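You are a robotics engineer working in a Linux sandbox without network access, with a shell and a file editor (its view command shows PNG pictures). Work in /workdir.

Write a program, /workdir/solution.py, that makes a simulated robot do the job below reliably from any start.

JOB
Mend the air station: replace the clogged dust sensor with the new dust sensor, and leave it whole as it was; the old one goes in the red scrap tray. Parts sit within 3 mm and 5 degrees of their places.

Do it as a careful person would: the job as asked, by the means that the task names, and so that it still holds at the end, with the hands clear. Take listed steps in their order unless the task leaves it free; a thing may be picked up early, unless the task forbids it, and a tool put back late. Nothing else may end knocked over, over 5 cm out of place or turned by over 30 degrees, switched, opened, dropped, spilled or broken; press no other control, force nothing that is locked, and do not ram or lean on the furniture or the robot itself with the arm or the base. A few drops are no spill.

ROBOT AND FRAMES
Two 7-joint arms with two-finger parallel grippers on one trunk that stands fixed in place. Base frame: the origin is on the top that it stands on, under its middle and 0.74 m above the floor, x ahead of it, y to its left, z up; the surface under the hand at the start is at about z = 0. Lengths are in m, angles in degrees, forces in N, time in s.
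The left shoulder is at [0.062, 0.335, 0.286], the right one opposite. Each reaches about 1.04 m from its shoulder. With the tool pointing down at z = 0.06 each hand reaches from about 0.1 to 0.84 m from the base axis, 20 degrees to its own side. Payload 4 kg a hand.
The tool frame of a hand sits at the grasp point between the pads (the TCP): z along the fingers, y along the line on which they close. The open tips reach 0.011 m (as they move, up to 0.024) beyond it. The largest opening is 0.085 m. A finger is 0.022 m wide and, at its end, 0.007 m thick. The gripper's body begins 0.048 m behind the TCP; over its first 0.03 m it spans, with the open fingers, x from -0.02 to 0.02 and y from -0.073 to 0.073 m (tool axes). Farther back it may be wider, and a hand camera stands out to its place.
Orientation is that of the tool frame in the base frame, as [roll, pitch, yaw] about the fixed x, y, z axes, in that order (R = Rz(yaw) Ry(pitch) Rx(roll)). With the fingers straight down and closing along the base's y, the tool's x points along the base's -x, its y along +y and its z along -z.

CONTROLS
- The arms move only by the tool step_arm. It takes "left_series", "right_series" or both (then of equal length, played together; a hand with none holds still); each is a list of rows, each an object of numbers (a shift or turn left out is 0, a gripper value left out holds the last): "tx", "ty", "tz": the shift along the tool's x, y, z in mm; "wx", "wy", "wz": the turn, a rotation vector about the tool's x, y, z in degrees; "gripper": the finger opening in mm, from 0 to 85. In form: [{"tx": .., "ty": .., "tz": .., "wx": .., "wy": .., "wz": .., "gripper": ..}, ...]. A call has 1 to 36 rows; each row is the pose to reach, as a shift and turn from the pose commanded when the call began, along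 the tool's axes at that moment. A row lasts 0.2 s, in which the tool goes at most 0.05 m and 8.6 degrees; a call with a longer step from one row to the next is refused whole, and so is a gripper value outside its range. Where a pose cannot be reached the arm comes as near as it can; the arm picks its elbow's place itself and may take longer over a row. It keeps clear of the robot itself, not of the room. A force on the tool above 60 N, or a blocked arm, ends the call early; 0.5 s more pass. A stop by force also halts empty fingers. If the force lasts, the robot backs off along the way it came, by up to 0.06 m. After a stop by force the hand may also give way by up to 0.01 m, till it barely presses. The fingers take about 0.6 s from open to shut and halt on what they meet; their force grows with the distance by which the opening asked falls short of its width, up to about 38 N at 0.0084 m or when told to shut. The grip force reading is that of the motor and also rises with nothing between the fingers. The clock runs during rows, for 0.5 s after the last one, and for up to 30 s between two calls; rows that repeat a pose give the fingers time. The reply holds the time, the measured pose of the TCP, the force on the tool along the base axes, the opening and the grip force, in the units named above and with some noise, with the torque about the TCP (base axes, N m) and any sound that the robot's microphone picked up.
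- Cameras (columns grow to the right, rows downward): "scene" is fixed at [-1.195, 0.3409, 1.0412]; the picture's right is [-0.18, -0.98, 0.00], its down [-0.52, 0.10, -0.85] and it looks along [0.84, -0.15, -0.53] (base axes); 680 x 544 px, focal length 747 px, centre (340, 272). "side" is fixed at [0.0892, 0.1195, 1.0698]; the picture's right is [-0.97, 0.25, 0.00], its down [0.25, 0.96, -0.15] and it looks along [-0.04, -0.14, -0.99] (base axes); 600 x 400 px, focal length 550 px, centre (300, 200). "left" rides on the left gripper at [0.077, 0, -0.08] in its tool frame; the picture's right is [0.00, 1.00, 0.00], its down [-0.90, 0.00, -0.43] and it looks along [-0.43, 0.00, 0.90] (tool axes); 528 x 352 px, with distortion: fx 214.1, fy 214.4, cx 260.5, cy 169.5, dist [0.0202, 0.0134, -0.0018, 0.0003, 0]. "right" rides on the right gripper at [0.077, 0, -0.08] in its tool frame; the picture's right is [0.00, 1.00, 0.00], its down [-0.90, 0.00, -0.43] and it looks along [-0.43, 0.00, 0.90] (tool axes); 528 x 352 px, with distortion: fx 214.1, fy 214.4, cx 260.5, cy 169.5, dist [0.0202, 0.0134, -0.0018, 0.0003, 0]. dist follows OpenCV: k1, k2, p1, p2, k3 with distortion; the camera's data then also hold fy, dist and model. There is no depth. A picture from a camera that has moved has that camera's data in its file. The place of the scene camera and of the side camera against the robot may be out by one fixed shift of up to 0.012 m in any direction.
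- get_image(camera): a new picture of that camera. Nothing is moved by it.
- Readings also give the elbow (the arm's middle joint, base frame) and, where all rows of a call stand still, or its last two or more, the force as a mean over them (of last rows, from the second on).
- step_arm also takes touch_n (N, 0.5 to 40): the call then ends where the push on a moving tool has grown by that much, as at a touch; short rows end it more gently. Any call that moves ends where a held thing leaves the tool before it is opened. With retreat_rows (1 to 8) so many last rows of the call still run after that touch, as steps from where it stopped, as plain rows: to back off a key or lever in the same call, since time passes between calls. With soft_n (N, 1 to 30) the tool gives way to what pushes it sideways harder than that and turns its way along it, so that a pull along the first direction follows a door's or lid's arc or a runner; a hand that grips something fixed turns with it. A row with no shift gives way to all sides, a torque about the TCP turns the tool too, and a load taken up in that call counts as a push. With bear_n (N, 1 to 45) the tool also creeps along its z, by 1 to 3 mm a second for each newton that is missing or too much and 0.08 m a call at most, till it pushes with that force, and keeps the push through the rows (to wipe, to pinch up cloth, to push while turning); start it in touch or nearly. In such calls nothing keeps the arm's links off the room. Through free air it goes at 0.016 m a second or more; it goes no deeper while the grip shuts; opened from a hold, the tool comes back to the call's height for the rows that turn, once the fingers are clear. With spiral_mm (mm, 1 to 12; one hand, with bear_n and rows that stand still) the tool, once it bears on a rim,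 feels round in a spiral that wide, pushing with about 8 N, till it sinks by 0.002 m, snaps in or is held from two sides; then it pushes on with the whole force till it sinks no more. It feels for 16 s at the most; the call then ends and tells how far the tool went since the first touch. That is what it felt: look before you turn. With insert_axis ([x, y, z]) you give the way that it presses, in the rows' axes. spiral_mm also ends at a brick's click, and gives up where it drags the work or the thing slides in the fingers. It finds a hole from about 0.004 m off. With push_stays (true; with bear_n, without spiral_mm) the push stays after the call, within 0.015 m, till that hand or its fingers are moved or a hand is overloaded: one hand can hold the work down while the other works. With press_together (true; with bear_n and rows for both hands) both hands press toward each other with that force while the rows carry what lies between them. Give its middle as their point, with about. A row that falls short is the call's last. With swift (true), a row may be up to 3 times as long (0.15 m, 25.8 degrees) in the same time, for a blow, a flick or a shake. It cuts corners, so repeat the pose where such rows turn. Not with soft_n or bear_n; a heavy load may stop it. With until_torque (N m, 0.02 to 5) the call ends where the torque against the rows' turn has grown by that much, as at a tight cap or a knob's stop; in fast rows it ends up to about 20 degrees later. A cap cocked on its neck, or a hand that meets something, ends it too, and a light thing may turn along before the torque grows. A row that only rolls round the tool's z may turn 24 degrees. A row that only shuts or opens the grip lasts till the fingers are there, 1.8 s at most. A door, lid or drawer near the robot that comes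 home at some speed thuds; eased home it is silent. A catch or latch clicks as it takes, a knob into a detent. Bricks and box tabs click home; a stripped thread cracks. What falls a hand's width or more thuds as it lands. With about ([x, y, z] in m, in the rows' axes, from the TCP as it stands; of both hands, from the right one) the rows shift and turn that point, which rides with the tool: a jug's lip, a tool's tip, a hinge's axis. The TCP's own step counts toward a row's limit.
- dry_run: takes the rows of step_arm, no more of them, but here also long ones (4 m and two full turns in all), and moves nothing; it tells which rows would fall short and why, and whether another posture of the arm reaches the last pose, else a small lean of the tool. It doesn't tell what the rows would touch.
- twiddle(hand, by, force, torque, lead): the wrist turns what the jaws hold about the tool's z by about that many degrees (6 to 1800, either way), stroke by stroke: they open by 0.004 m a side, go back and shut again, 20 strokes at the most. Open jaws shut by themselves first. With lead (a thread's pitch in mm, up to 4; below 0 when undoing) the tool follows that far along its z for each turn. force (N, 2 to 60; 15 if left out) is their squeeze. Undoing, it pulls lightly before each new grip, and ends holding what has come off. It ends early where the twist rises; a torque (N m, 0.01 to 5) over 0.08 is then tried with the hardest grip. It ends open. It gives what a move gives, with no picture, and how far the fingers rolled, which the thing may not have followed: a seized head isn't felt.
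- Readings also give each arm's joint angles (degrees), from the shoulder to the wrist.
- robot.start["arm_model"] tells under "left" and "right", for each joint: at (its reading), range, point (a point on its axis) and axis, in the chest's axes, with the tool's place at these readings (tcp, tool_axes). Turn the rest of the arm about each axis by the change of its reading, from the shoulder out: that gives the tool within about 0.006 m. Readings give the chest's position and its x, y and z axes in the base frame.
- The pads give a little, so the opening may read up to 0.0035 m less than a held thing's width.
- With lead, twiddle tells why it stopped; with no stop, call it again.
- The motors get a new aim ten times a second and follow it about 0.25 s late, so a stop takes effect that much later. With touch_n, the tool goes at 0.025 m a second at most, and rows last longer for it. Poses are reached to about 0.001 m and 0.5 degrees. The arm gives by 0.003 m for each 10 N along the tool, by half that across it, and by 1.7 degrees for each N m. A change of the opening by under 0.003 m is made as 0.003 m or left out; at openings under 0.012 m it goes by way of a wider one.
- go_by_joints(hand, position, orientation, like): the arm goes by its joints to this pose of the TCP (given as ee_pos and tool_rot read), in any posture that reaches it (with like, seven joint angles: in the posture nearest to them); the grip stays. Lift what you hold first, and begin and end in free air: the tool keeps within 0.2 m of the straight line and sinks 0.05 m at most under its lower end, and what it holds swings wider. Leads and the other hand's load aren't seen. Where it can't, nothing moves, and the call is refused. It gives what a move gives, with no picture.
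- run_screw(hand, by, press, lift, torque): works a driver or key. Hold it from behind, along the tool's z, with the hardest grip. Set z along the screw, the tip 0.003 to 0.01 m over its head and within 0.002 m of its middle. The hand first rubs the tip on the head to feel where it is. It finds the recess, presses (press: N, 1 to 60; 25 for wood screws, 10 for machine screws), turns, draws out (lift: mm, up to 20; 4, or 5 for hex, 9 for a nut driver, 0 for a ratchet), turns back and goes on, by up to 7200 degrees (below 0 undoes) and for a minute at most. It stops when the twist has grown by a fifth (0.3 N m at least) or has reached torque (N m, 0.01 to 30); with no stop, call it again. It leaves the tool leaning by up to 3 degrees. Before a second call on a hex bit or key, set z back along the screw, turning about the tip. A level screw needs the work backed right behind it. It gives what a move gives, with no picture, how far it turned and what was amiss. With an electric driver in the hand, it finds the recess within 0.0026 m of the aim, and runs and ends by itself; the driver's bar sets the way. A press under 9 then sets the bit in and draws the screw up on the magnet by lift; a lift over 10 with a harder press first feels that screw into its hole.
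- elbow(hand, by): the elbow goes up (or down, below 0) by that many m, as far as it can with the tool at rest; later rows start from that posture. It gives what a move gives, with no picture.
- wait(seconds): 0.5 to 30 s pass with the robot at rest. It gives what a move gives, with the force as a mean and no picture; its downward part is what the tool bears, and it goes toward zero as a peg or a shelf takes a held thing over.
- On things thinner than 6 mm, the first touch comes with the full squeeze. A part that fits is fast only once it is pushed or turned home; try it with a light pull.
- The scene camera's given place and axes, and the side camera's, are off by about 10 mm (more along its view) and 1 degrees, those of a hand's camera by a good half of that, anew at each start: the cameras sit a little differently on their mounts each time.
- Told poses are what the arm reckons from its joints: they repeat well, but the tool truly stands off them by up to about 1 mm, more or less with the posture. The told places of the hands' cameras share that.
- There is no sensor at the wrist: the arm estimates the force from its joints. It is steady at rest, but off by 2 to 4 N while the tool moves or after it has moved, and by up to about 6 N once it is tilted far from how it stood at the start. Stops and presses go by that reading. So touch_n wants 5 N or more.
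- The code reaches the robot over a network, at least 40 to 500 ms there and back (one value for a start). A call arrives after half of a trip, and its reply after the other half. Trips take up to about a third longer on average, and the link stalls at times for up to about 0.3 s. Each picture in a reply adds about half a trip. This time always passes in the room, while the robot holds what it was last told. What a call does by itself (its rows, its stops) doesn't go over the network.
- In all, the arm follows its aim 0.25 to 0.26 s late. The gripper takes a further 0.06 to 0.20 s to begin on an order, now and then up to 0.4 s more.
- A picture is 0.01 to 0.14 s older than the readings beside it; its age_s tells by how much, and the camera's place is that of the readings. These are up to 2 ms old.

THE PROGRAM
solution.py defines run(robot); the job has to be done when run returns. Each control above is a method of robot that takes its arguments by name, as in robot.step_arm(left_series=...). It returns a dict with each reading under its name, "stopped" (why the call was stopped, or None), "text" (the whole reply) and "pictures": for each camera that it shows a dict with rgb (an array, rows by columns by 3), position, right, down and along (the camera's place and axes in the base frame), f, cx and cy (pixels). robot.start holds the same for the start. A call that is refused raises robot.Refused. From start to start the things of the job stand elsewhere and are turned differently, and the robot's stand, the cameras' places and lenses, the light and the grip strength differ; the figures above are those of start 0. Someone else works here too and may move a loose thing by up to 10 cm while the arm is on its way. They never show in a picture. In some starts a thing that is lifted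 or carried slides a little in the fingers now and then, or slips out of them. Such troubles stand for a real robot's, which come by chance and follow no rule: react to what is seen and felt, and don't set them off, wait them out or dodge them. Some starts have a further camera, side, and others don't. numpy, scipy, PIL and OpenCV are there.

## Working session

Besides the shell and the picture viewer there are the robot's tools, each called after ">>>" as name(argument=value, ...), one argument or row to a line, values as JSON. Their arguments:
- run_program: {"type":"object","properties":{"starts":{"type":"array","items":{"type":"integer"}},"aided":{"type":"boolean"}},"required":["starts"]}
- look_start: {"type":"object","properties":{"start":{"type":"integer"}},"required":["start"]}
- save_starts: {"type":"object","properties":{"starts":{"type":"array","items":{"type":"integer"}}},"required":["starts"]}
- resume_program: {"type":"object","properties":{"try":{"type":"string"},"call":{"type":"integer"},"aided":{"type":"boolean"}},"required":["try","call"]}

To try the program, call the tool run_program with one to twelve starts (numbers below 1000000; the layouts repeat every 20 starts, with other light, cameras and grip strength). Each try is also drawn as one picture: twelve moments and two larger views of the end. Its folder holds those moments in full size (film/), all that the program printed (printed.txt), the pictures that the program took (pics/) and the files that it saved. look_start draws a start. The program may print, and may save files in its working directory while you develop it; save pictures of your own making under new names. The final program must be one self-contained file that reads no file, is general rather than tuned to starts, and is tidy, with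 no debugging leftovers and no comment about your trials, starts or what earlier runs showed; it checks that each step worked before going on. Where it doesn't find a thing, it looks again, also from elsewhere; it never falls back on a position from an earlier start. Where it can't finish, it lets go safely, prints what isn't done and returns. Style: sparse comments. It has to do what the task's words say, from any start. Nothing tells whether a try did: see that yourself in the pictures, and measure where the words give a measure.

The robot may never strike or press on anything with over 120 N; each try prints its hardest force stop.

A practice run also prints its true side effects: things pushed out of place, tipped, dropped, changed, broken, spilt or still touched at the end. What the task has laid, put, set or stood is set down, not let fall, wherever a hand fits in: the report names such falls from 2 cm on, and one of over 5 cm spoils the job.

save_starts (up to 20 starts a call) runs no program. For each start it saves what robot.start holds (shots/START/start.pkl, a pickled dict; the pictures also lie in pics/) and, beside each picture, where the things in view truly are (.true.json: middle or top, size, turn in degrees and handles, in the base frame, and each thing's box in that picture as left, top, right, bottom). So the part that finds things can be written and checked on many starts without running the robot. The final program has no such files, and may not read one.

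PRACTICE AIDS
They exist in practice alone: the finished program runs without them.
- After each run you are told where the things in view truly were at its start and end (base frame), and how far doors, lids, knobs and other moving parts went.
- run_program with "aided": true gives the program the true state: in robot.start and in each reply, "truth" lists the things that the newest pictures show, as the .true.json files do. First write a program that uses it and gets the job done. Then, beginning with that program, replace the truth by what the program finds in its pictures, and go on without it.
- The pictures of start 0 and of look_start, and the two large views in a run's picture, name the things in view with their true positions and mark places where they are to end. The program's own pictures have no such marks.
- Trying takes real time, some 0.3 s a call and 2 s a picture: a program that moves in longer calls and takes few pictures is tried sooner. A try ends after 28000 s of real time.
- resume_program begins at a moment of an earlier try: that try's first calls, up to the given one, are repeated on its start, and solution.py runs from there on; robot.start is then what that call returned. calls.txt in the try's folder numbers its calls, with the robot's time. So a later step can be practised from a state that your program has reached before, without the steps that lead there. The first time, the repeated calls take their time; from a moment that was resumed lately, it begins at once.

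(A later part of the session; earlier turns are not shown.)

View /workdir/runs/002_start4/film.png

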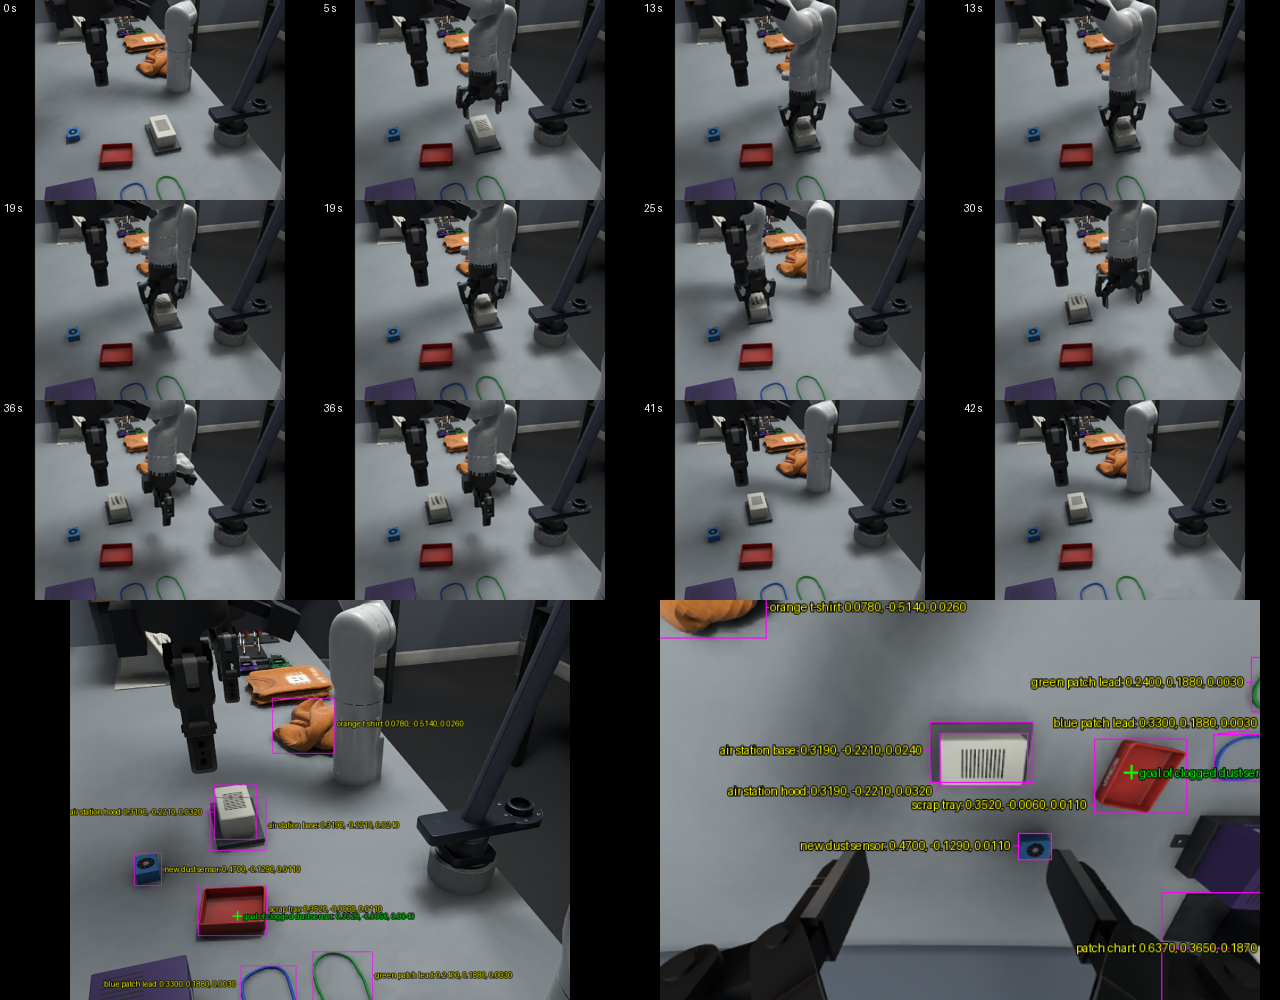

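```bash
cd /workdir; cat > dev/mont.py <<'EOF'
import sys, cv2, numpy as np
out=sys.argv[1]; cols=int(sys.argv[2]); sc=float(sys.argv[3])
ims=[]
for a in sys.argv[4:]:
    f,*c=a.split(':')
    im=cv2.imread(f)
    if c:
        x0,y0,x1,y1=map(int,c[0].split(',')); im=im[y0:y1,x0:x1]
    im=cv2.resize(im,None,fx=sc,fy=sc,interpolation=cv2.INTER_CUBIC)
    cv2.putText(im,f.split('/')[-1][:-4],(3,14),0,0.5,(0,255,255),1)
    ims.append(im)
H=max(i.shape[0] for i in ims); W=max(i.shape[1] for i in ims)
rows=(len(ims)+cols-1)//cols
o=np.zeros((rows*H,cols*W,3),np.uint8)
for k,i in enumerate(ims): o[(k//cols)*H:(k//cols)*H+i.shape[0],(k%cols)*W:(k%cols)*W+i.shape[1]]=i
cv2.imwrite(out,o)
EOF
R=runs/002_start4; python3 dev/mont.py pics/m.png 2 1.5 $R/a1.png $R/a2.png $R/a3.png $R/a5.png
```

```text
(no output)
```

View /workdir/pics/m.png

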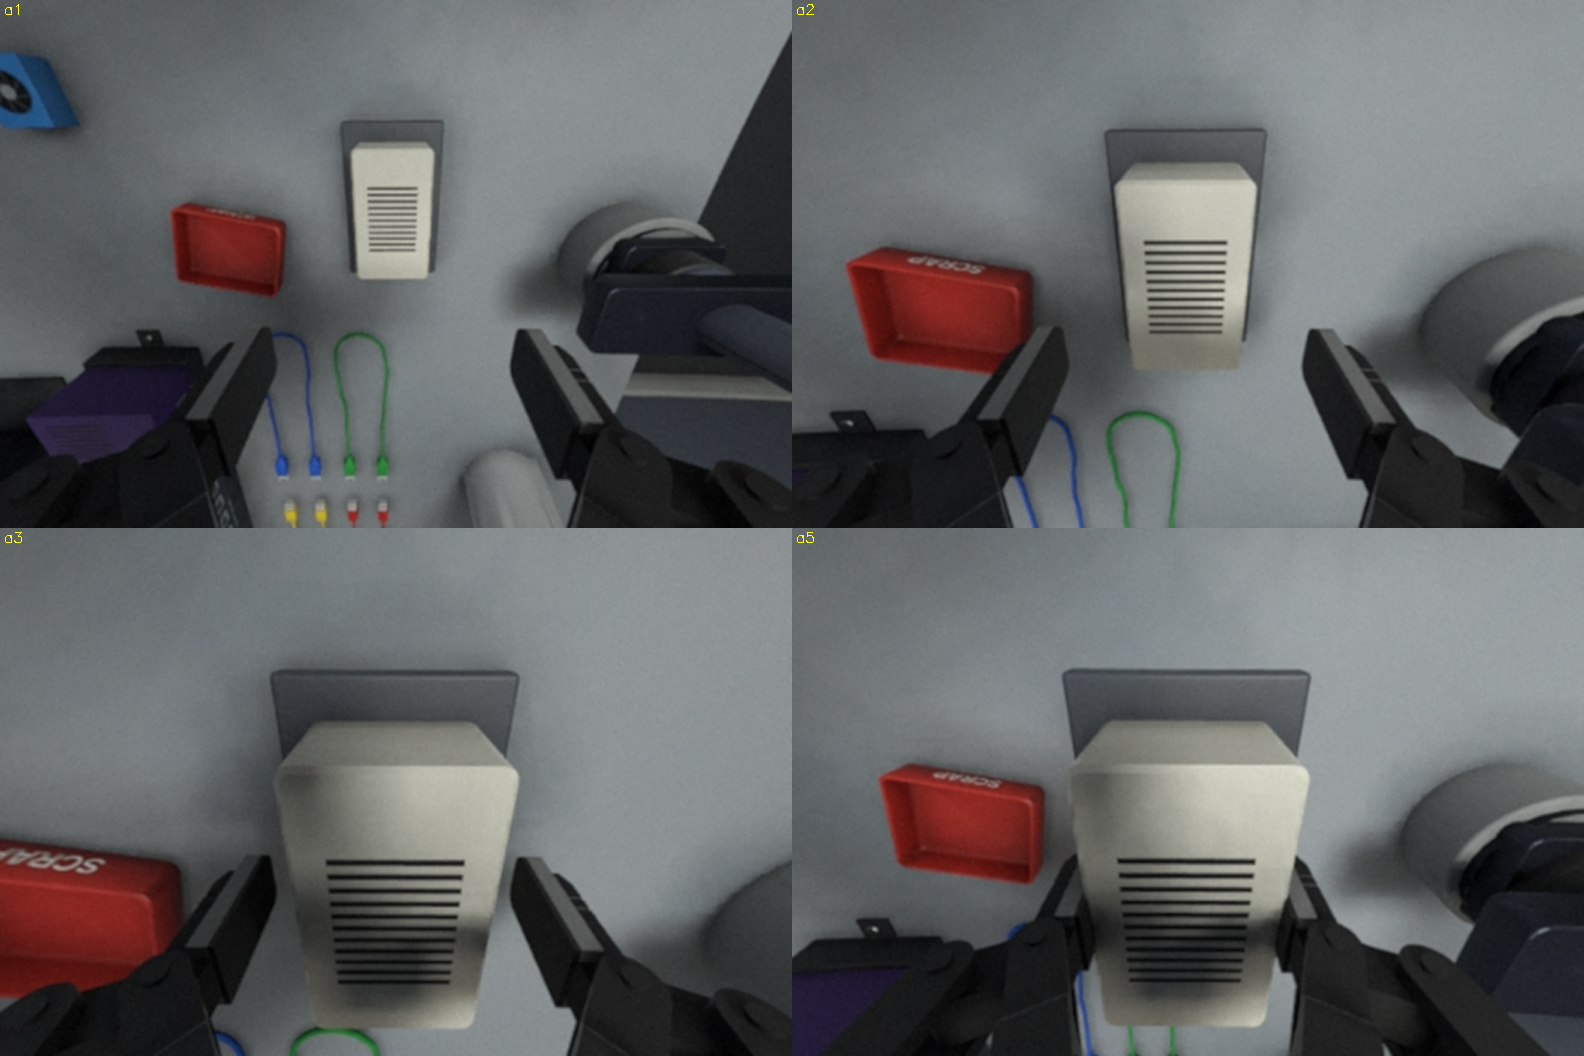

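```bash
cd /workdir; cat > dev/base.py <<'EOF'
import numpy as np, cv2, pickle, math
from scipy.spatial.transform import Rotation as Rot

def down(yaw,tilt=0):
    """tool pointing down; the tool's x (camera side) points along heading yaw (deg); tilt leans the wrist to that side"""
    c,s=math.cos(math.radians(yaw)),math.sin(math.radians(yaw))
    a=math.radians(tilt)
    u=np.array([c,s,0.]); up=np.array([0,0,1.])
    z=-u*math.sin(a)-up*math.cos(a); x=u*math.cos(a)-up*math.sin(a)
    return np.column_stack([x,np.cross(z,x),z])
def tipz(w): return 0.011+math.sqrt(0.057**2-(w/2-0.0052)**2)-0.0431
class Bot:
    def __init__(s,robot):
        s.r=robot; s.last=robot.start; s.n=0; s.truth={}; s.cmd={}
        s.note(robot.start)
    def note(s,rep):
        if 'left_ee_pos' in rep: s.last=rep
        for t in rep.get('truth',[]) or []:
            s.truth[t['name']]=t
        return rep
    def pose(s,h):
        return np.array(s.last[h+'_ee_pos']),Rot.from_euler('xyz',s.last[h+'_tool_rot'],degrees=True).as_matrix()
    def rows(s,h,p,R,step=0.04,turn=8,grip=None):
        p0,R0=s.cmd.get(h) or s.pose(h)
        d=R0.T@(np.array(p)-p0); w=Rot.from_matrix(R0.T@R).as_rotvec(degrees=True)
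        n=max(1,int(math.ceil(max(np.linalg.norm(d)/step,np.linalg.norm(w)/turn))))
        out=[]
        for i in range(1,n+1):
            a=i/n
            r=dict(zip(('tx','ty','tz','wx','wy','wz'),map(float,np.r_[d*1000*a,w*a])))
            if grip is not None: r['gripper']=grip
            out.append(r)
        return out
    def dry(s,h,p,R):
        rep=s.r.dry_run(**{h+'_series':s.rows(h,p,R)[:36]}); print('DRY',h,np.round(p,3),rep['text'][:900]); return rep
    def move(s,h,p,R=None,step=0.04,turn=8,grip=None,hold=0,**kw):
        if R is None: R=(s.cmd.get(h) or s.pose(h))[1]
        rows=s.rows(h,p,R,step,turn,grip)
        rows+= [rows[-1]]*hold
        assert len(rows)<=36
        rep=s.note(s.r.step_arm(**{h+'_series':rows},**kw))
        s.show(h,rep,p)
        s.cmd[h]=(np.array(p,float),R)
        if rep['stopped'] or kw or np.linalg.norm(s.pose(h)[0]-p)>0.008: s.cmd[h]=None
        return rep
    def show(s,h,rep,p=None):
        o='left' if h=='right' else 'right'
        print('t',rep['time'],h[0],rep[h+'_ee_pos'],rep[h+'_tool_rot'],'F',rep[h+'_wrist_force'],'M',rep[h+'_moment'],'op',rep[h+'_opening'],rep[h+'_gripper_force'],'oF',rep[o+'_wrist_force'],'want',None if p is None else np.round(p,4))
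        extra=[l for l in rep['text'].split('\n') if not l.startswith(('left_','right_','time','chest')) and 'allow a turn' not in l]
        if extra: print('    ',extra)
    def grip(s,h,g):
        rep=s.note(s.r.step_arm(**{h+'_series':[{'gripper':g}]}))
        s.show(h,rep); return rep
    def snap(s,cam,name):
        rep=s.note(s.r.get_image(camera=cam))
        pic=rep['pictures'][cam]
        cv2.imwrite(name+'.png',pic['rgb'][:,:,::-1])
        pickle.dump((pic,{k:v for k,v in s.last.items() if k!='pictures'},rep.get('truth')),open(name+'.pkl','wb'))
        return pic
EOF
cat dev/base.py > solution.py; cat >> solution.py <<'EOF'

def run(robot):
    b=Bot(robot); h='right'; o='left'
    T=b.truth
    hood=T['air station hood']; c=np.array(hood['centre']); yaw=hood['yaw']; c[2]=0
    R=down(yaw); u=R[:,0]; Z=np.array([0,0,1.])
    H=down(yaw+180,35)
    contact=c-u*0.047+Z*0.012
    p=contact-H[:,2]*tipz(0.068)-H[:,0]*0.011
    b.dry(o,p+Z*0.15,H)
    b.move(o,p+Z*0.15,H,grip=68); b.snap(o,'h1')
    b.move(o,p+Z*0.05,H); b.snap(o,'h2')
    b.move(o,p+Z*0.006,H,step=0.02); b.snap(o,'h3')
    b.move(o,p-Z*0.008,H,step=0.002,touch_n=8)
    b.move(o,b.pose(o)[0]-Z*0.004,H,step=0.002,hold=3); b.snap(o,'h4'); b.snap('scene','s1')
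    g=c+u*0.005
    b.dry(h,g+Z*0.15,R)
    b.move(h,g+Z*0.15,R); b.snap(h,'a1')
    b.dry(h,g+Z*0.042,R)
    b.move(h,g+Z*0.042,R,step=0.02); b.snap(h,'a2'); b.snap('scene','s2')
    b.grip(h,0)
    for z in (0.044,0.046,0.048,0.050,0.052,0.054,0.056,0.060,0.065):
        b.move(h,g+Z*z,R,step=0.002,hold=3)
    b.snap(o,'h5'); b.snap('scene','s3')
    b.move(h,g+Z*0.10,R,step=0.005,hold=3); b.snap(o,'h6'); b.snap('scene','s4')
    for k,v in b.truth.items():
        if 'air' in k or 'sensor' in k: print(v)
EOF
```

```text
(no output)
```

>>> run_program(
  starts=[4],
  aided=true,
)

```text
start 4: the program crashed; ended at 9 s after 7 calls; force stops 0; side effects: none; picture: runs/003_start4/film.png
truly, at the start (base frame, m): air station base middle [0.206, -0.05, 0.024], turned -90.0 degrees; new dust sensor middle [0.47, -0.129, 0.011], turned 94.0 degrees; air station hood middle [0.206, -0.05, 0.032], turned -90.0 degrees; red scrap tray top [0.352, -0.006, 0.004], turned -11.0 degrees; orange power switch middle [0.436, 0.279, 0.089], slid to 0.0 (shut 0.0, open 0.016); scrap tray middle [0.352, -0.006, 0.011], turned -11.0 degrees; blue patch lead middle [0.33, 0.188, 0.003]; green patch lead middle [0.24, 0.188, 0.003]; blue plug middle [0.352, 0.315, 0.006], turned 0.0 degrees; blue plug middle [0.308, 0.315, 0.006], turned 0.0 degrees; green plug middle [0.262, 0.315, 0.006], turned 0.0 degrees; green plug middle [0.218, 0.315, 0.006], turned 0.0 degrees; patch chart middle [0.637, 0.365, 0.187], turned -90.0 degrees
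truly, at the end (base frame, m): air station base middle [0.206, -0.05, 0.024], turned -90.0 degrees; new dust sensor middle [0.47, -0.129, 0.011], turned 94.0 degrees; air station hood middle [0.206, -0.05, 0.032], turned -90.0 degrees; red scrap tray top [0.352, -0.006, 0.004], turned -11.0 degrees; scrap tray middle [0.352, -0.006, 0.011], turned -11.0 degrees; green patch lead middle [0.24, 0.188, 0.003]; blue patch lead middle [0.33, 0.188, 0.003]; green plug middle [0.218, 0.315, 0.006], turned 0.0 degrees; green plug middle [0.262, 0.315, 0.006], turned 0.0 degrees; blue plug middle [0.308, 0.315, 0.006], turned 0.0 degrees; blue plug middle [0.352, 0.315, 0.006], turned 0.0 degrees; red plug middle [0.218, 0.416, 0.006], turned -180.0 degrees; red plug middle [0.262, 0.416, 0.006], turned -180.0 degrees; yellow plug middle [0.308, 0.416, 0.006], turned -180.0 degrees
truly, parts that move: orange power switch slides from 0 (shut) to 16 (open) mm: 0 at the start, 0 to 0 on the way, 0 at the end
DRY left [ 0.206 -0.002  0.182] every row is in reach
t 4.4 l [0.2056, -0.0022, 0.1824] [-179.9, 35.1, 90.1] F [0.3, -2.6, -0.4] M [0.43, 0.12, 0.04] op 0.0683 0.1 oF [0.0, 0.0, -0.1] want [ 0.206  -0.0022  0.1823]
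t 6.7 l [0.2059, -0.0029, 0.1329] [-179.8, 34.8, 90.0] F [0.5, -2.4, 0.5] M [0.43, 0.05, 0.06] op 0.0683 0.0 oF [0.1, 0.0, -0.2] want [ 0.206  -0.0022  0.0823]
     ['left hand out of reach, approached as far as the arm can: row 2 (row 2: joint 4, 7 at its end (1 is at the shoulder); short by 0.017 m and 0.0 degrees)']
t 8.3 l [0.2081, -0.0044, 0.1252] [-179.3, 34.7, 90.3] F [0.5, -3.1, -0.4] M [0.36, 0.05, 0.06] op 0.0683 0.0 oF [0.1, 0.0, -0.1] want [ 0.206  -0.0022  0.0383]
     ['left hand out of reach, approached as far as the arm can: row 1 (row 1: joint 4, 7 at its end (1 is at the shoulder); short by 0.011 m and 0.0 degrees)']
Traceback (most recent call last):
  File "solution.py", line 73, in run
    b.move(o,p-Z*0.008,H,step=0.002,touch_n=8)
    ~~~~~~^^^^^^^^^^^^^^^^^^^^^^^^^^^^^^^^^^^^
  File "solution.py", line 40, in move
    assert len(rows)<=36
           ^^^^^^^^^^^^^
AssertionError
```

```bash
cd /workdir; cat > dev/kin.py <<'EOF'
import numpy as np, pickle
from scipy.spatial.transform import Rotation as Rot
np.set_printoptions(precision=4,suppress=True,linewidth=200)
def fk(m,q):
    R=np.eye(3); t=np.zeros(3); P=[];A=[]
    for p,a,d in zip(np.array(m['point']),np.array(m['axis']),np.radians(np.array(q)-m['at'])):
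        a=a/np.linalg.norm(a)
        P.append(R@p+t); A.append(R@a)
        r=Rot.from_rotvec(a*d).as_matrix()
        t=R@(p-r@p)+t; R=R@r
    return np.array(P),np.array(A),R@np.array(m['tcp'])+t,R@np.array(m['tool_axes']).T
if __name__=='__main__':
  for s in (0,4):
    d=pickle.load(open(f'shots/{s}/start.pkl','rb'))
    for h in ('left','right'):
        P,A,p,R=fk(d['arm_model'][h],np.zeros(7))
        print(h); print(np.c_[P,A]); print(p); print(R)
  for s in range(20):
    d=pickle.load(open(f'shots/{s}/start.pkl','rb')); print(s,d['left_joint angles'],d['right_joint angles'])
EOF
python3 dev/kin.py; cat runs/003_start4/printed.txt | head -0
```

```text
left
[[ 0.06    0.33   -0.1283  0.      0.     -1.    ]
 [ 0.06    0.3353  0.      0.      1.      0.    ]
 [ 0.06    0.3418  0.2104 -0.      0.      1.    ]
 [ 0.06    0.3354  0.4208 -0.0001  1.     -0.    ]
 [ 0.0599  0.329   0.6292 -0.0001  0.      1.    ]
 [ 0.0599  0.3288  0.7351 -0.      1.     -0.    ]
 [ 0.0598  0.3287  0.9025 -0.0002  0.      1.    ]]
[0.0598 0.3288 1.0446]
[[-1.      0.     -0.0002]
 [-0.     -1.      0.    ]
 [-0.0002  0.      1.    ]]
right
[[ 0.06   -0.33   -0.1283  0.      0.      1.    ]
 [ 0.06   -0.3354  0.     -0.0001  1.      0.    ]
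 [ 0.06   -0.3418  0.2104  0.      0.     -1.    ]
 [ 0.0599 -0.3354  0.4208 -0.0001  1.      0.0001]
 [ 0.0599 -0.329   0.6292  0.0001  0.0001 -1.    ]
 [ 0.0599 -0.3288  0.7351 -0.      1.      0.0001]
 [ 0.0598 -0.3287  0.9026  0.0002  0.     -1.    ]]
[ 0.0597 -0.3287  1.0446]
[[-1.     -0.0001 -0.0002]
 [ 0.0001 -1.     -0.    ]
 [-0.0002 -0.      1.    ]]
left
[[ 0.06    0.33   -0.1283  0.      0.     -1.    ]
 [ 0.06    0.3354  0.      0.      1.      0.    ]
 [ 0.06    0.3418  0.2105 -0.     -0.      1.    ]
 [ 0.06    0.3354  0.4208  0.      1.      0.    ]
 [ 0.06    0.329   0.6292 -0.0001  0.      1.    ]
 [ 0.06    0.3288  0.7352  0.      1.     -0.    ]
 [ 0.06    0.3286  0.9026 -0.0001  0.      1.    ]]
[0.06   0.3287 1.0447]
[[-1.     -0.0001 -0.0001]
 [ 0.0001 -1.      0.    ]
 [-0.0001  0.      1.    ]]
right
[[ 0.06   -0.33   -0.1283  0.      0.      1.    ]
 [ 0.0599 -0.3354  0.     -0.0001  1.      0.    ]
 [ 0.06   -0.3418  0.2104  0.      0.     -1.    ]
 [ 0.06   -0.3354  0.4209 -0.0001  1.      0.0001]
 [ 0.0601 -0.329   0.6293 -0.      0.0002 -1.    ]
 [ 0.0601 -0.3289  0.7353 -0.0001  1.      0.0002]
 [ 0.0601 -0.3287  0.9027  0.      0.0001 -1.    ]]
[ 0.06   -0.3287  1.0448]
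[[-1.      0.     -0.    ]
 [-0.     -1.     -0.0001]
 [-0.     -0.0001  1.    ]]
0 [17.8, 11.5, 50.9, 93.9, -9.1, 79.0, -145.8] [50.6, 26.1, 0.7, 78.0, -0.3, 75.9, 130.1]
1 [-29.1, 23.5, 14.6, 84.9, -6.1, 72.3, -135.7] [47.8, 28.4, -5.1, 80.4, 2.6, 71.4, 126.9]
2 [15.7, 34.0, 45.6, 77.6, -24.1, 78.2, -150.2] [8.8, 23.3, -30.9, 85.6, 12.2, 74.5, 139.1]
3 [27.0, 13.1, -15.8, 86.6, 3.6, 80.9, 136.9] [-41.1, 42.2, -84.5, 95.9, 42.5, 81.9, 131.2]
4 [24.7, 12.6, -17.6, 88.8, 3.8, 79.2, 137.4] [-45.9, 36.9, -87.2, 90.8, 36.9, 87.7, 137.7]
5 [119.2, -31.9, 87.8, 96.5, 31.9, 85.6, 145.4] [10.5, 36.0, -29.8, 71.1, 17.5, 77.1, 140.7]
6 [-2.5, 16.8, -34.8, 90.4, 9.8, 75.9, 146.4] [-20.5, 30.9, -55.1, 86.6, 25.7, 76.0, 143.0]
7 [114.9, -37.6, 81.0, 102.3, 37.3, 85.7, 140.5] [29.0, 27.7, -10.8, 79.9, 5.1, 72.8, 139.8]
8 [22.3, 26.7, -19.7, 78.9, 8.9, 76.0, 137.8] [120.4, -44.5, 79.2, 103.6, 43.6, 87.6, 132.3]
9 [21.2, 14.1, 51.5, 88.2, -11.1, 83.1, -149.2] [52.5, 27.5, 0.1, 64.6, -0.1, 87.8, 127.6]
10 [111.7, -39.2, 75.8, 101.4, 37.9, 89.9, 140.0] [29.9, 28.8, -10.9, 79.4, 5.4, 72.3, 138.9]
11 [23.2, 36.6, -16.2, 52.4, 9.6, 92.2, 144.0] [27.6, 20.2, 61.6, 97.0, -18.5, 73.9, -142.2]
12 [22.7, 20.7, 56.4, 98.7, -18.2, 70.3, -141.8] [45.0, 21.3, -0.3, 87.6, 0.1, 71.1, 134.6]
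13 [24.7, 12.5, -17.9, 86.5, 3.8, 81.6, 137.2] [-44.0, 36.7, -85.5, 90.1, 36.8, 87.3, 137.6]
14 [12.6, 25.0, -27.7, 86.6, 12.0, 71.4, 138.1] [25.7, 28.2, 62.5, 79.0, -24.8, 87.4, -144.9]
15 [-6.3, 28.2, 33.0, 79.0, -15.3, 77.1, -140.4] [37.9, 18.4, -7.1, 88.0, 2.3, 73.8, 134.6]
16 [-6.4, 17.9, -40.3, 90.9, 11.9, 75.5, 144.4] [-23.6, 32.7, -58.5, 90.3, 28.8, 73.3, 140.8]
17 [0.2, 27.0, 36.8, 76.1, -16.0, 82.0, -144.1] [40.5, 19.2, -4.7, 87.3, 1.6, 73.5, 134.6]
18 [121.3, -33.2, 74.7, 104.5, 32.0, 86.0, 128.1] [32.7, 14.8, -11.2, 82.7, 2.9, 82.8, 136.0]
19 [-8.4, 30.3, 30.8, 80.4, -15.6, 73.5, -139.8] [35.9, 16.2, -8.5, 84.1, 2.4, 80.0, 135.5]
```

```bash
cd /workdir; cat > dev/ik.py <<'EOF'
LIM=np.array([175,126,175,145,175,117,175.])
SIGN={'left':np.array([-1,1,1,1,1,1,1.]),'right':np.array([1,1,-1,1,-1,1,-1.])}
SHOULDER={'left':np.array([0.06,0.33,0.2858]),'right':np.array([0.06,-0.33,0.2858])}
L1,L2,L3=0.4208,0.3143,0.3095
def postures(h,p,R,sw=np.arange(-100,101,5.)):
    S=SHOULDER[h]; W=np.asarray(p)-L3*R[:,2]; d=np.linalg.norm(W-S); n=(W-S)/d
    c=(d*d-L1*L1-L2*L2)/(2*L1*L2)
    if abs(c)>=1: return np.zeros((0,7)),np.zeros((0,3))
    q4=math.acos(c)
    a=(d*d+L1*L1-L2*L2)/(2*d); r=math.sqrt(L1*L1-a*a)
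    e1=np.array([0,0,1.])-n*n[2]; e1/=np.linalg.norm(e1); e2=np.cross(n,e1)
    s=np.radians(sw)[:,None]
    E=S+a*n+r*(np.cos(s)*e1+np.sin(s)*e2)
    z3=(E-S)/L1; z4=(W-E)/L2
    y=np.cross(z3,z4); y/=np.linalg.norm(y,axis=1)[:,None]
    R3=np.stack([np.cross(y,z3),y,z3],2); R4=np.stack([np.cross(y,z4),y,z4],2)
    def zyz(M): return np.stack([np.arctan2(M[:,1,2],M[:,0,2]),np.arccos(np.clip(M[:,2,2],-1,1)),np.arctan2(M[:,2,1],-M[:,2,0])],1)
    A=zyz(R3); B=zyz(R4.transpose(0,2,1)@(R*[-1,-1,1]))
    q=np.degrees(np.c_[A,np.full(len(A),q4),B])
    f=q.copy(); f[:,0]+=180; f[:,1]*=-1; f[:,2]+=180
    q=np.r_[q,f]; q=(q*SIGN[h]+180)%360-180
    return q,np.r_[E,E]
EOF
cat dev/base.py dev/ik.py > /tmp/t.py; cat >> /tmp/t.py <<'EOF'
np.set_printoptions(precision=1,suppress=True,linewidth=200)
for s in (0,5,8):
    d=pickle.load(open(f'shots/{s}/start.pkl','rb'))
    for h in ('left','right'):
        R=Rot.from_euler('xyz',d[h+'_tool_rot'],degrees=True).as_matrix()
        q,E=postures(h,d[h+'_ee_pos'],R,np.arange(-100,100,.5))
        k=np.abs(q-d[h+'_joint angles']).max(1).argmin(); print(q[k],d[h+'_joint angles'])
Z=np.array([0,0,1.])
c=np.array([.317,-.043,0]); yaw=-87
R=down(yaw); u=R[:,0]
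H=down(yaw+180,35)
p=c-u*0.047+Z*0.012-H[:,2]*tipz(0.068)-H[:,0]*0.011
print(postures('left',p,H,np.arange(-60,61,15.))[0])
print(postures('right',c+Z*.04,R,np.arange(-60,61,15.))[0])
EOF
python3 /tmp/t.py
```

```text
[  16.1   13.    49.4   92.6  -10.    79.  -145.6] [17.8, 11.5, 50.9, 93.9, -9.1, 79.0, -145.8]
[ 50.9  26.2   1.   78.   -0.4  75.9 130. ] [50.6, 26.1, 0.7, 78.0, -0.3, 75.9, 130.1]
[122.3 -30.5  89.8  94.8  30.5  85.9 145. ] [119.2, -31.9, 87.8, 96.5, 31.9, 85.6, 145.4]
[ 10.2  35.2 -30.1  72.   17.3  77.1 140.5] [10.5, 36.0, -29.8, 71.1, 17.5, 77.1, 140.7]
[ 22.4  26.1 -19.6  79.4   8.7  76.  137.7] [22.3, 26.7, -19.7, 78.9, 8.9, 76.0, 137.8]
[122.3 -42.7  80.3 102.   42.1  87.6 132.4] [120.4, -44.5, 79.2, 103.6, 43.6, 87.6, 132.3]
[[ -13.1   68.1  -69.   137.1  122.8   34.2  123.5]
 [  -7.3   58.1  -56.4  137.1  141.2   22.8  102.4]
 [   1.8   49.7  -41.   137.1 -179.7   17.6   60.6]
 [  14.9   43.8  -21.9  137.1 -140.8   23.    19.1]
 [  31.1   41.7    0.   137.1 -122.7   34.3   -1.8]
 [  47.3   43.8   21.9  137.1 -114.6   47.6  -12.7]
 [  60.4   49.7   41.   137.1 -110.8   61.4  -19.8]
 [  69.6   58.1   56.4  137.1 -109.1   75.5  -25.3]
 [  75.3   68.1   69.   137.1 -108.8   89.7  -30.2]
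 [ 166.9  -68.1  111.   137.1  122.8   34.2  123.5]
 [ 172.7  -58.1  123.6  137.1  141.2   22.8  102.4]
 [-178.2  -49.7  139.   137.1 -179.7   17.6   60.6]
 [-165.1  -43.8  158.1  137.1 -140.8   23.    19.1]
 [-148.9  -41.7 -180.   137.1 -122.7   34.3   -1.8]
 [-132.7  -43.8 -158.1  137.1 -114.6   47.6  -12.7]
 [-119.6  -49.7 -139.   137.1 -110.8   61.4  -19.8]
 [-110.4  -58.1 -123.6  137.1 -109.1   75.5  -25.3]
 [-104.7  -68.1 -111.   137.1 -108.8   89.7  -30.2]]
[[  92.3   62.2   74.9  117.8  -70.4   65.1  -69.6]
 [  87.7   52.3   61.8  117.8  -62.3   52.   -76.4]
 [  79.2   43.7   45.6  117.8  -50.    40.1  -87.4]
 [  65.8   37.5   24.8  117.8  -29.9   30.8 -106.3]
 [  48.2   35.2    0.   117.8    0.    27.  -135.2]
 [  30.5   37.5  -24.8  117.8   29.9   30.8 -164. ]
 [  17.1   43.7  -45.6  117.8   50.    40.1  177.1]
 [   8.7   52.3  -61.8  117.8   62.3   52.   166. ]
 [   4.    62.2  -74.9  117.8   70.4   65.1  159.3]
 [ -87.7  -62.2 -105.1  117.8  -70.4   65.1  -69.6]
 [ -92.3  -52.3 -118.2  117.8  -62.3   52.   -76.4]
 [-100.8  -43.7 -134.4  117.8  -50.    40.1  -87.4]
 [-114.2  -37.5 -155.2  117.8  -29.9   30.8 -106.3]
 [-131.8  -35.2 -180.   117.8    0.    27.  -135.2]
 [-149.5  -37.5  155.2  117.8   29.9   30.8 -164. ]
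 [-162.9  -43.7  134.4  117.8   50.    40.1  177.1]
 [-171.3  -52.3  118.2  117.8   62.3   52.   166. ]
 [-176.   -62.2  105.1  117.8   70.4   65.1  159.3]]
```

```bash
cd /workdir; cat >> dev/ik.py <<'EOF'
def goj(b,h,p,R,sw=None):
    q,E=postures(h,p,R,np.arange(-60,61,5.) if sw is None else np.array([sw]))
    n=len(q)//2; q=q[:n]
    k=(LIM-np.abs(q))[:,[0,1,2,4,5,6]].min(1).clip(0,40)-0.1*np.abs(q[:,2])
    q=q[k.argmax()]
    print('goj',h,np.round(q))
    try:
        rep=b.note(b.r.go_by_joints(hand=h,position=[float(v) for v in p],orientation=[float(v) for v in Rot.from_matrix(R).as_euler('xyz',degrees=True)],like=[float(v) for v in q]))
    except b.r.Refused as e:
        print('REFUSED',e); return None
    b.show(h,rep,p); print(rep[h+'_joint angles']); b.cmd[h]=(np.array(p),R)
    return rep
EOF
cat dev/base.py dev/ik.py > solution.py; cat >> solution.py <<'EOF'

def run(robot):
    b=Bot(robot); h='right'; o='left'
    T=b.truth
    hood=T['air station hood']; c=np.array(hood['centre']); yaw=hood['yaw']; c[2]=0
    R=down(yaw); u=R[:,0]; Z=np.array([0,0,1.])
    H=down(yaw+180,30)
    contact=c-u*0.047+Z*0.012
    p=contact-H[:,2]*tipz(0.068)-H[:,0]*0.011
    goj(b,o,p+Z*0.12,H); b.snap(o,'h1')
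    b.move(o,p+Z*0.05,H,grip=68); b.snap(o,'h2')
    b.move(o,p+Z*0.006,H,step=0.02); b.snap(o,'h3')
    b.move(o,p-Z*0.008,H,step=0.002,touch_n=8)
    b.move(o,b.pose(o)[0]-Z*0.004,H,step=0.002,hold=3); b.snap(o,'h4'); b.snap('scene','s1')
    g=c+u*0.005
    R=down(yaw,10)
    goj(b,h,g+Z*0.12+u*0.06,R); b.snap(h,'a1')
    b.dry(h,g+Z*0.042,R)
    b.move(h,g+Z*0.042,R,step=0.02); b.snap(h,'a2'); b.snap('scene','s2')
    b.grip(h,0)
    for z in (0.044,0.046,0.048,0.050,0.052,0.054,0.056,0.060,0.065):
        b.move(h,g+Z*z,R,step=0.002,hold=3)
    b.snap(o,'h5'); b.snap('scene','s3')
    b.move(h,g+Z*0.10,R,step=0.005,hold=3); b.snap(o,'h6'); b.snap('scene','s4')
    for k,v in b.truth.items():
        if 'air' in k or 'sensor' in k: print(v)
EOF
```

```text
(no output)
```

>>> run_program(
  starts=[14],
  aided=true,
)

```text
start 14: the program ran to its end; ended at 44 s after 31 calls; force stops 0; side effects: as base is still touched; as hood is still touched; picture: runs/004_start14/film.png
truly, at the start (base frame, m): air station base middle [0.317, -0.043, 0.024], turned -87.0 degrees; new dust sensor middle [0.237, -0.221, 0.011], turned -75.0 degrees; air station hood middle [0.317, -0.043, 0.032], turned -87.0 degrees; red scrap tray top [0.44, -0.112, 0.004], turned -90.0 degrees; orange power switch middle [0.436, 0.279, 0.089], slid to 0.0 (shut 0.0, open 0.016); blue patch lead middle [0.33, 0.188, 0.003]; scrap tray middle [0.44, -0.112, 0.011], turned -90.0 degrees; green patch lead middle [0.24, 0.188, 0.003]; patch chart middle [0.637, 0.365, 0.187], turned -90.0 degrees; blue plug middle [0.352, 0.315, 0.006], turned 0.0 degrees; blue plug middle [0.308, 0.315, 0.006], turned 0.0 degrees; green plug middle [0.262, 0.315, 0.006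], turned 0.0 degrees; green plug middle [0.218, 0.315, 0.006], turned 0.0 degrees; yellow plug middle [0.352, 0.416, 0.006], turned -180.0 degrees; yellow plug middle [0.308, 0.416, 0.006], turned -180.0 degrees
truly, at the end (base frame, m): air station base middle [0.317, -0.043, 0.024], turned -87.0 degrees; new dust sensor middle [0.237, -0.221, 0.011], turned -75.0 degrees; clamp bar middle [0.317, -0.043, 0.042], turned -87.0 degrees; air station hood middle [0.317, -0.043, 0.083], turned -87.0 degrees; clogged dust sensor middle [0.317, -0.043, 0.026], turned -87.0 degrees; red scrap tray top [0.44, -0.112, 0.004], turned -90.0 degrees; scrap tray middle [0.44, -0.112, 0.011], turned -90.0 degrees; blue patch lead middle [0.33, 0.188, 0.003]; green patch lead middle [0.24, 0.188, 0.003]; green plug middle [0.262, 0.315, 0.006], turned 0.0 degrees; green plug middle [0.218, 0.315, 0.006], turned 0.0 degrees; red plug middle [0.262, 0.416, 0.006], turned -180.0 degrees; red plug middle [0.218, 0.416, 0.006], turned -180.0 degrees
truly, parts that move: orange power switch slides from 0 (shut) to 16 (open) mm: 0 at the start, 0 to 0 on the way, 0 at the end
] M [0.27, -0.07, 0.05] op 0.0852 0.1 oF [-1.7, 0.0, 10.2] want [ 0.3173 -0.048   0.042 ]
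t 25.8 r [0.3168, -0.0483, 0.0423] [-180.0, 10.1, -87.1] F [1.5, -1.8, -0.7] M [0.29, 0.05, 0.02] op 0.0571 34.8 oF [-1.5, -0.5, 10.0] want None
t 27.2 r [0.3168, -0.0483, 0.0423] [-179.9, 10.1, -87.1] F [2.3, -1.7, -7.0] M [0.3, 0.02, 0.04] op 0.0571 34.6 oF [-1.6, -0.5, 10.1] want [ 0.3173 -0.048   0.044 ]
t 28.8 r [0.3171, -0.0478, 0.0461] [-180.0, 10.1, -87.1] F [1.6, -1.3, -0.9] M [0.19, 0.13, 0.04] op 0.0571 35.0 oF [-1.6, -0.5, 10.2] want [ 0.3173 -0.048   0.046 ]
     ['heard: pop']
t 30.4 r [0.317, -0.0481, 0.0478] [-180.0, 10.1, -87.1] F [1.5, -0.9, 0.0] M [0.06, 0.07, 0.02] op 0.0571 34.7 oF [-1.6, -0.7, 10.1] want [ 0.3173 -0.048   0.048 ]
t 32.0 r [0.3171, -0.0482, 0.0503] [-180.0, 10.1, -87.1] F [0.8, -0.8, -0.7] M [0.05, 0.1, 0.03] op 0.0569 34.9 oF [-1.6, -0.6, 10.1] want [ 0.3173 -0.048   0.05  ]
t 33.4 r [0.3172, -0.0482, 0.0521] [-180.0, 10.1, -87.1] F [1.3, -1.1, -1.1] M [0.14, 0.04, -0.02] op 0.0569 34.2 oF [-1.5, -0.7, 10.1] want [ 0.3173 -0.048   0.052 ]
t 35.0 r [0.3172, -0.0482, 0.0541] [-180.0, 10.1, -87.1] F [1.3, -1.5, -1.0] M [0.19, 0.01, 0.01] op 0.0569 35.0 oF [-1.6, -0.6, 10.1] want [ 0.3173 -0.048   0.054 ]
t 36.6 r [0.317, -0.0484, 0.0562] [-180.0, 10.1, -87.1] F [1.3, -1.6, -1.6] M [0.19, -0.06, -0.03] op 0.0569 34.7 oF [-1.6, -0.6, 10.1] want [ 0.3173 -0.048   0.056 ]
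t 38.2 r [0.317, -0.0486, 0.0606] [-180.0, 10.1, -87.1] F [1.3, -1.2, -1.3] M [0.1, 0.02, 0.03] op 0.0569 34.8 oF [-1.6, -0.6, 10.1] want [ 0.3173 -0.048   0.06  ]
t 40.0 r [0.3172, -0.0485, 0.065] [-180.0, 10.1, -87.1] F [1.1, -2.2, -1.5] M [0.23, 0.04, 0.0] op 0.0569 35.0 oF [-1.4, -0.6, 10.0] want [ 0.3173 -0.048   0.065 ]
t 43.2 r [0.3174, -0.0485, 0.1] [-180.0, 10.1, -87.1] F [1.0, -0.9, -1.5] M [0.07, -0.04, -0.01] op 0.0569 34.7 oF [-1.6, -0.6, 10.0] want [ 0.3173 -0.048   0.1   ]
{'name': 'air station base', 'centre': [0.317, -0.043, 0.024], 'size': [0.132, 0.08, 0.048], 'yaw': -87.0, 'tilt': 0, 'foot_top_z': [0.0, 0.048]}
{'name': 'new dust sensor', 'centre': [0.237, -0.221, 0.011], 'size': [0.044, 0.034, 0.022], 'yaw': -75.0, 'tilt': 0, 'foot_top_z': [0.0, 0.022]}
{'name': 'air station hood', 'centre': [0.317, -0.043, 0.083], 'size': [0.101, 0.057, 0.04], 'yaw': -87.0, 'tilt': 1, 'foot_top_z': [0.063, 0.104]}
{'name': 'clogged dust sensor', 'centre': [0.317, -0.043, 0.026], 'size': [0.044, 0.034, 0.022], 'yaw': -87.0, 'tilt': 0, 'foot_top_z': [0.015, 0.037]}
```

```bash
cd /workdir; R=runs/004_start14; head -16 $R/printed.txt | cut -c1-250; python3 dev/mont.py pics/m.png 2 1.4 $R/h4.png $R/h6.png $R/s2.png:150,100,680,452 $R/s4.png:150,100,680,452; python3 -c "
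import pickle
for n in ('h6','s4'):
    for t in pickle.load(open('$R/'+n+'.pkl','rb'))[2]:
        if 'plug' not in t['name'] and 'patch' not in t['name']: print(t)
"
```

```text
goj left [ 35.  18.   0. 129. -62.  26. -72.]
t 11.3 l [0.3145, 0.0029, 0.1515] [179.8, 29.9, 93.0] F [-0.9, -1.6, 1.2] M [0.42, -0.26, 0.05] op 0.0852 0.0 oF [-0.1, -0.1, 0.0] want [0.3146 0.003  0.1523]
[36.2, 18.2, 1.6, 129.4, -63.2, 26.6, -71.4]
t 12.8 l [0.3147, 0.0031, 0.0819] [179.9, 29.9, 93.0] F [-0.2, -0.2, 0.2] M [0.26, -0.16, 0.02] op 0.0684 0.1 oF [0.0, 0.0, 0.0] want [0.3146 0.003  0.0823]
t 14.2 l [0.3147, 0.0032, 0.0377] [179.9, 29.9, 93.0] F [0.1, -2.1, 0.0] M [0.32, -0.21, 0.0] op 0.0684 0.2 oF [0.0, 0.0, 0.0] want [0.3146 0.003  0.0383]
t 16.2 l [0.3143, 0.0024, 0.0318] [179.9, 29.9, 93.0] F [0.3, 0.3, 2.0] M [0.18, -0.14, 0.0] op 0.0684 0.5 oF [-0.1, 0.0, 0.0] want [0.3146 0.003  0.0243]
     ["stopped in row 6 (left hand): the force on the tool changed by as much as was asked; the commanded pose now lies on the row's line, as far along as the tool got"]
t 17.9 l [0.3144, 0.0024, 0.0316] [-180.0, 30.3, 92.9] F [-1.7, 0.0, 10.1] M [0.12, -0.19, 0.09] op 0.0688 2.2 oF [-0.1, 0.0, 0.0] want [0.3143 0.0024 0.0278]
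goj right [  33.   19.    0.  127.  -17.   31. -105.]
t 21.8 r [0.3198, -0.1081, 0.1198] [-179.9, 10.0, -87.1] F [0.4, -2.6, 0.4] M [0.46, -0.1, 0.11] op 0.0852 0.1 oF [-1.6, -0.2, 10.0] want [ 0.3204 -0.1079  0.12  ]
[33.5, 18.6, 1.4, 127.2, -18.2, 30.4, -103.8]
DRY right [ 0.317 -0.048  0.042] every row is in reach
t 23.7 r [0.3171, -0.0478, 0.0418] [-180.0, 10.0, -87.1] F [0.9, -1.8, -0.4] M [0.27, -0.07, 0.05] op 0.0852 0.1 oF [-1.7, 0.0, 10.2] want [ 0.3173 -0.048   0.042 ]
t 25.8 r [0.3168, -0.0483, 0.0423] [-180.0, 10.1, -87.1] F [1.5, -1.8, -0.7] M [0.29, 0.05, 0.02] op 0.0571 34.8 oF [-1.5, -0.5, 10.0] want None
t 27.2 r [0.3168, -0.0483, 0.0423] [-179.9, 10.1, -87.1] F [2.3, -1.7, -7.0] M [0.3, 0.02, 0.04] op 0.0571 34.6 oF [-1.6, -0.5, 10.1] want [ 0.3173 -0.048   0.044 ]
t 28.8 r [0.3171, -0.0478, 0.0461] [-180.0, 10.1, -87.1] F [1.6, -1.3, -0.9] M [0.19, 0.13, 0.04] op 0.0571 35.0 oF [-1.6, -0.5, 10.2] want [ 0.3173 -0.048   0.046 ]
{'name': 'air station base', 'centre': [0.317, -0.043, 0.024], 'size': [0.132, 0.08, 0.048], 'yaw': -87.0, 'tilt': 0, 'foot_top_z': [0.0, 0.048]}
{'name': 'new dust sensor', 'centre': [0.237, -0.221, 0.011], 'size': [0.044, 0.034, 0.022], 'yaw': -75.0, 'tilt': 0, 'foot_top_z': [0.0, 0.022]}
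{'name': 'clamp bar', 'centre': [0.317, -0.043, 0.042], 'size': [0.082, 0.016, 0.01], 'yaw': -87.0, 'tilt': 0, 'foot_top_z': [0.037, 0.047]}
{'name': 'air station hood', 'centre': [0.317, -0.043, 0.084], 'size': [0.101, 0.057, 0.04], 'yaw': -87.0, 'tilt': 1, 'foot_top_z': [0.063, 0.104]}
{'name': 'clogged dust sensor', 'centre': [0.317, -0.043, 0.026], 'size': [0.044, 0.034, 0.022], 'yaw': -87.0, 'tilt': 0, 'foot_top_z': [0.015, 0.037]}
{'name': 'red scrap tray', 'top': [0.44, -0.112, 0.004], 'size': [0.08, 0.062], 'yaw': -90.0}
{'name': 'scrap tray', 'centre': [0.44, -0.112, 0.011], 'size': [0.09, 0.072, 0.022], 'yaw': -90.0, 'tilt': 0, 'foot_top_z': [0.0, 0.022]}
{'name': 'air station base', 'centre': [0.317, -0.043, 0.024], 'size': [0.132, 0.08, 0.048], 'yaw': -87.0, 'tilt': 0, 'foot_top_z': [0.0, 0.048]}
{'name': 'new dust sensor', 'centre': [0.237, -0.221, 0.011], 'size': [0.044, 0.034, 0.022], 'yaw': -75.0, 'tilt': 0, 'foot_top_z': [0.0, 0.022]}
{'name': 'clamp bar', 'centre': [0.317, -0.043, 0.042], 'size': [0.082, 0.016, 0.01], 'yaw': -87.0, 'tilt': 0, 'foot_top_z': [0.037, 0.047]}
{'name': 'air station hood', 'centre': [0.317, -0.043, 0.083], 'size': [0.101, 0.057, 0.04], 'yaw': -87.0, 'tilt': 1, 'foot_top_z': [0.063, 0.104]}
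{'name': 'clogged dust sensor', 'centre': [0.317, -0.043, 0.026], 'size': [0.044, 0.034, 0.022], 'yaw': -87.0, 'tilt': 0, 'foot_top_z': [0.015, 0.037]}
{'name': 'red scrap tray', 'top': [0.44, -0.112, 0.004], 'size': [0.08, 0.062], 'yaw': -90.0}
{'name': 'scrap tray', 'centre': [0.44, -0.112, 0.011], 'size': [0.09, 0.072, 0.022], 'yaw': -90.0, 'tilt': 0, 'foot_top_z': [0.0, 0.022]}
```

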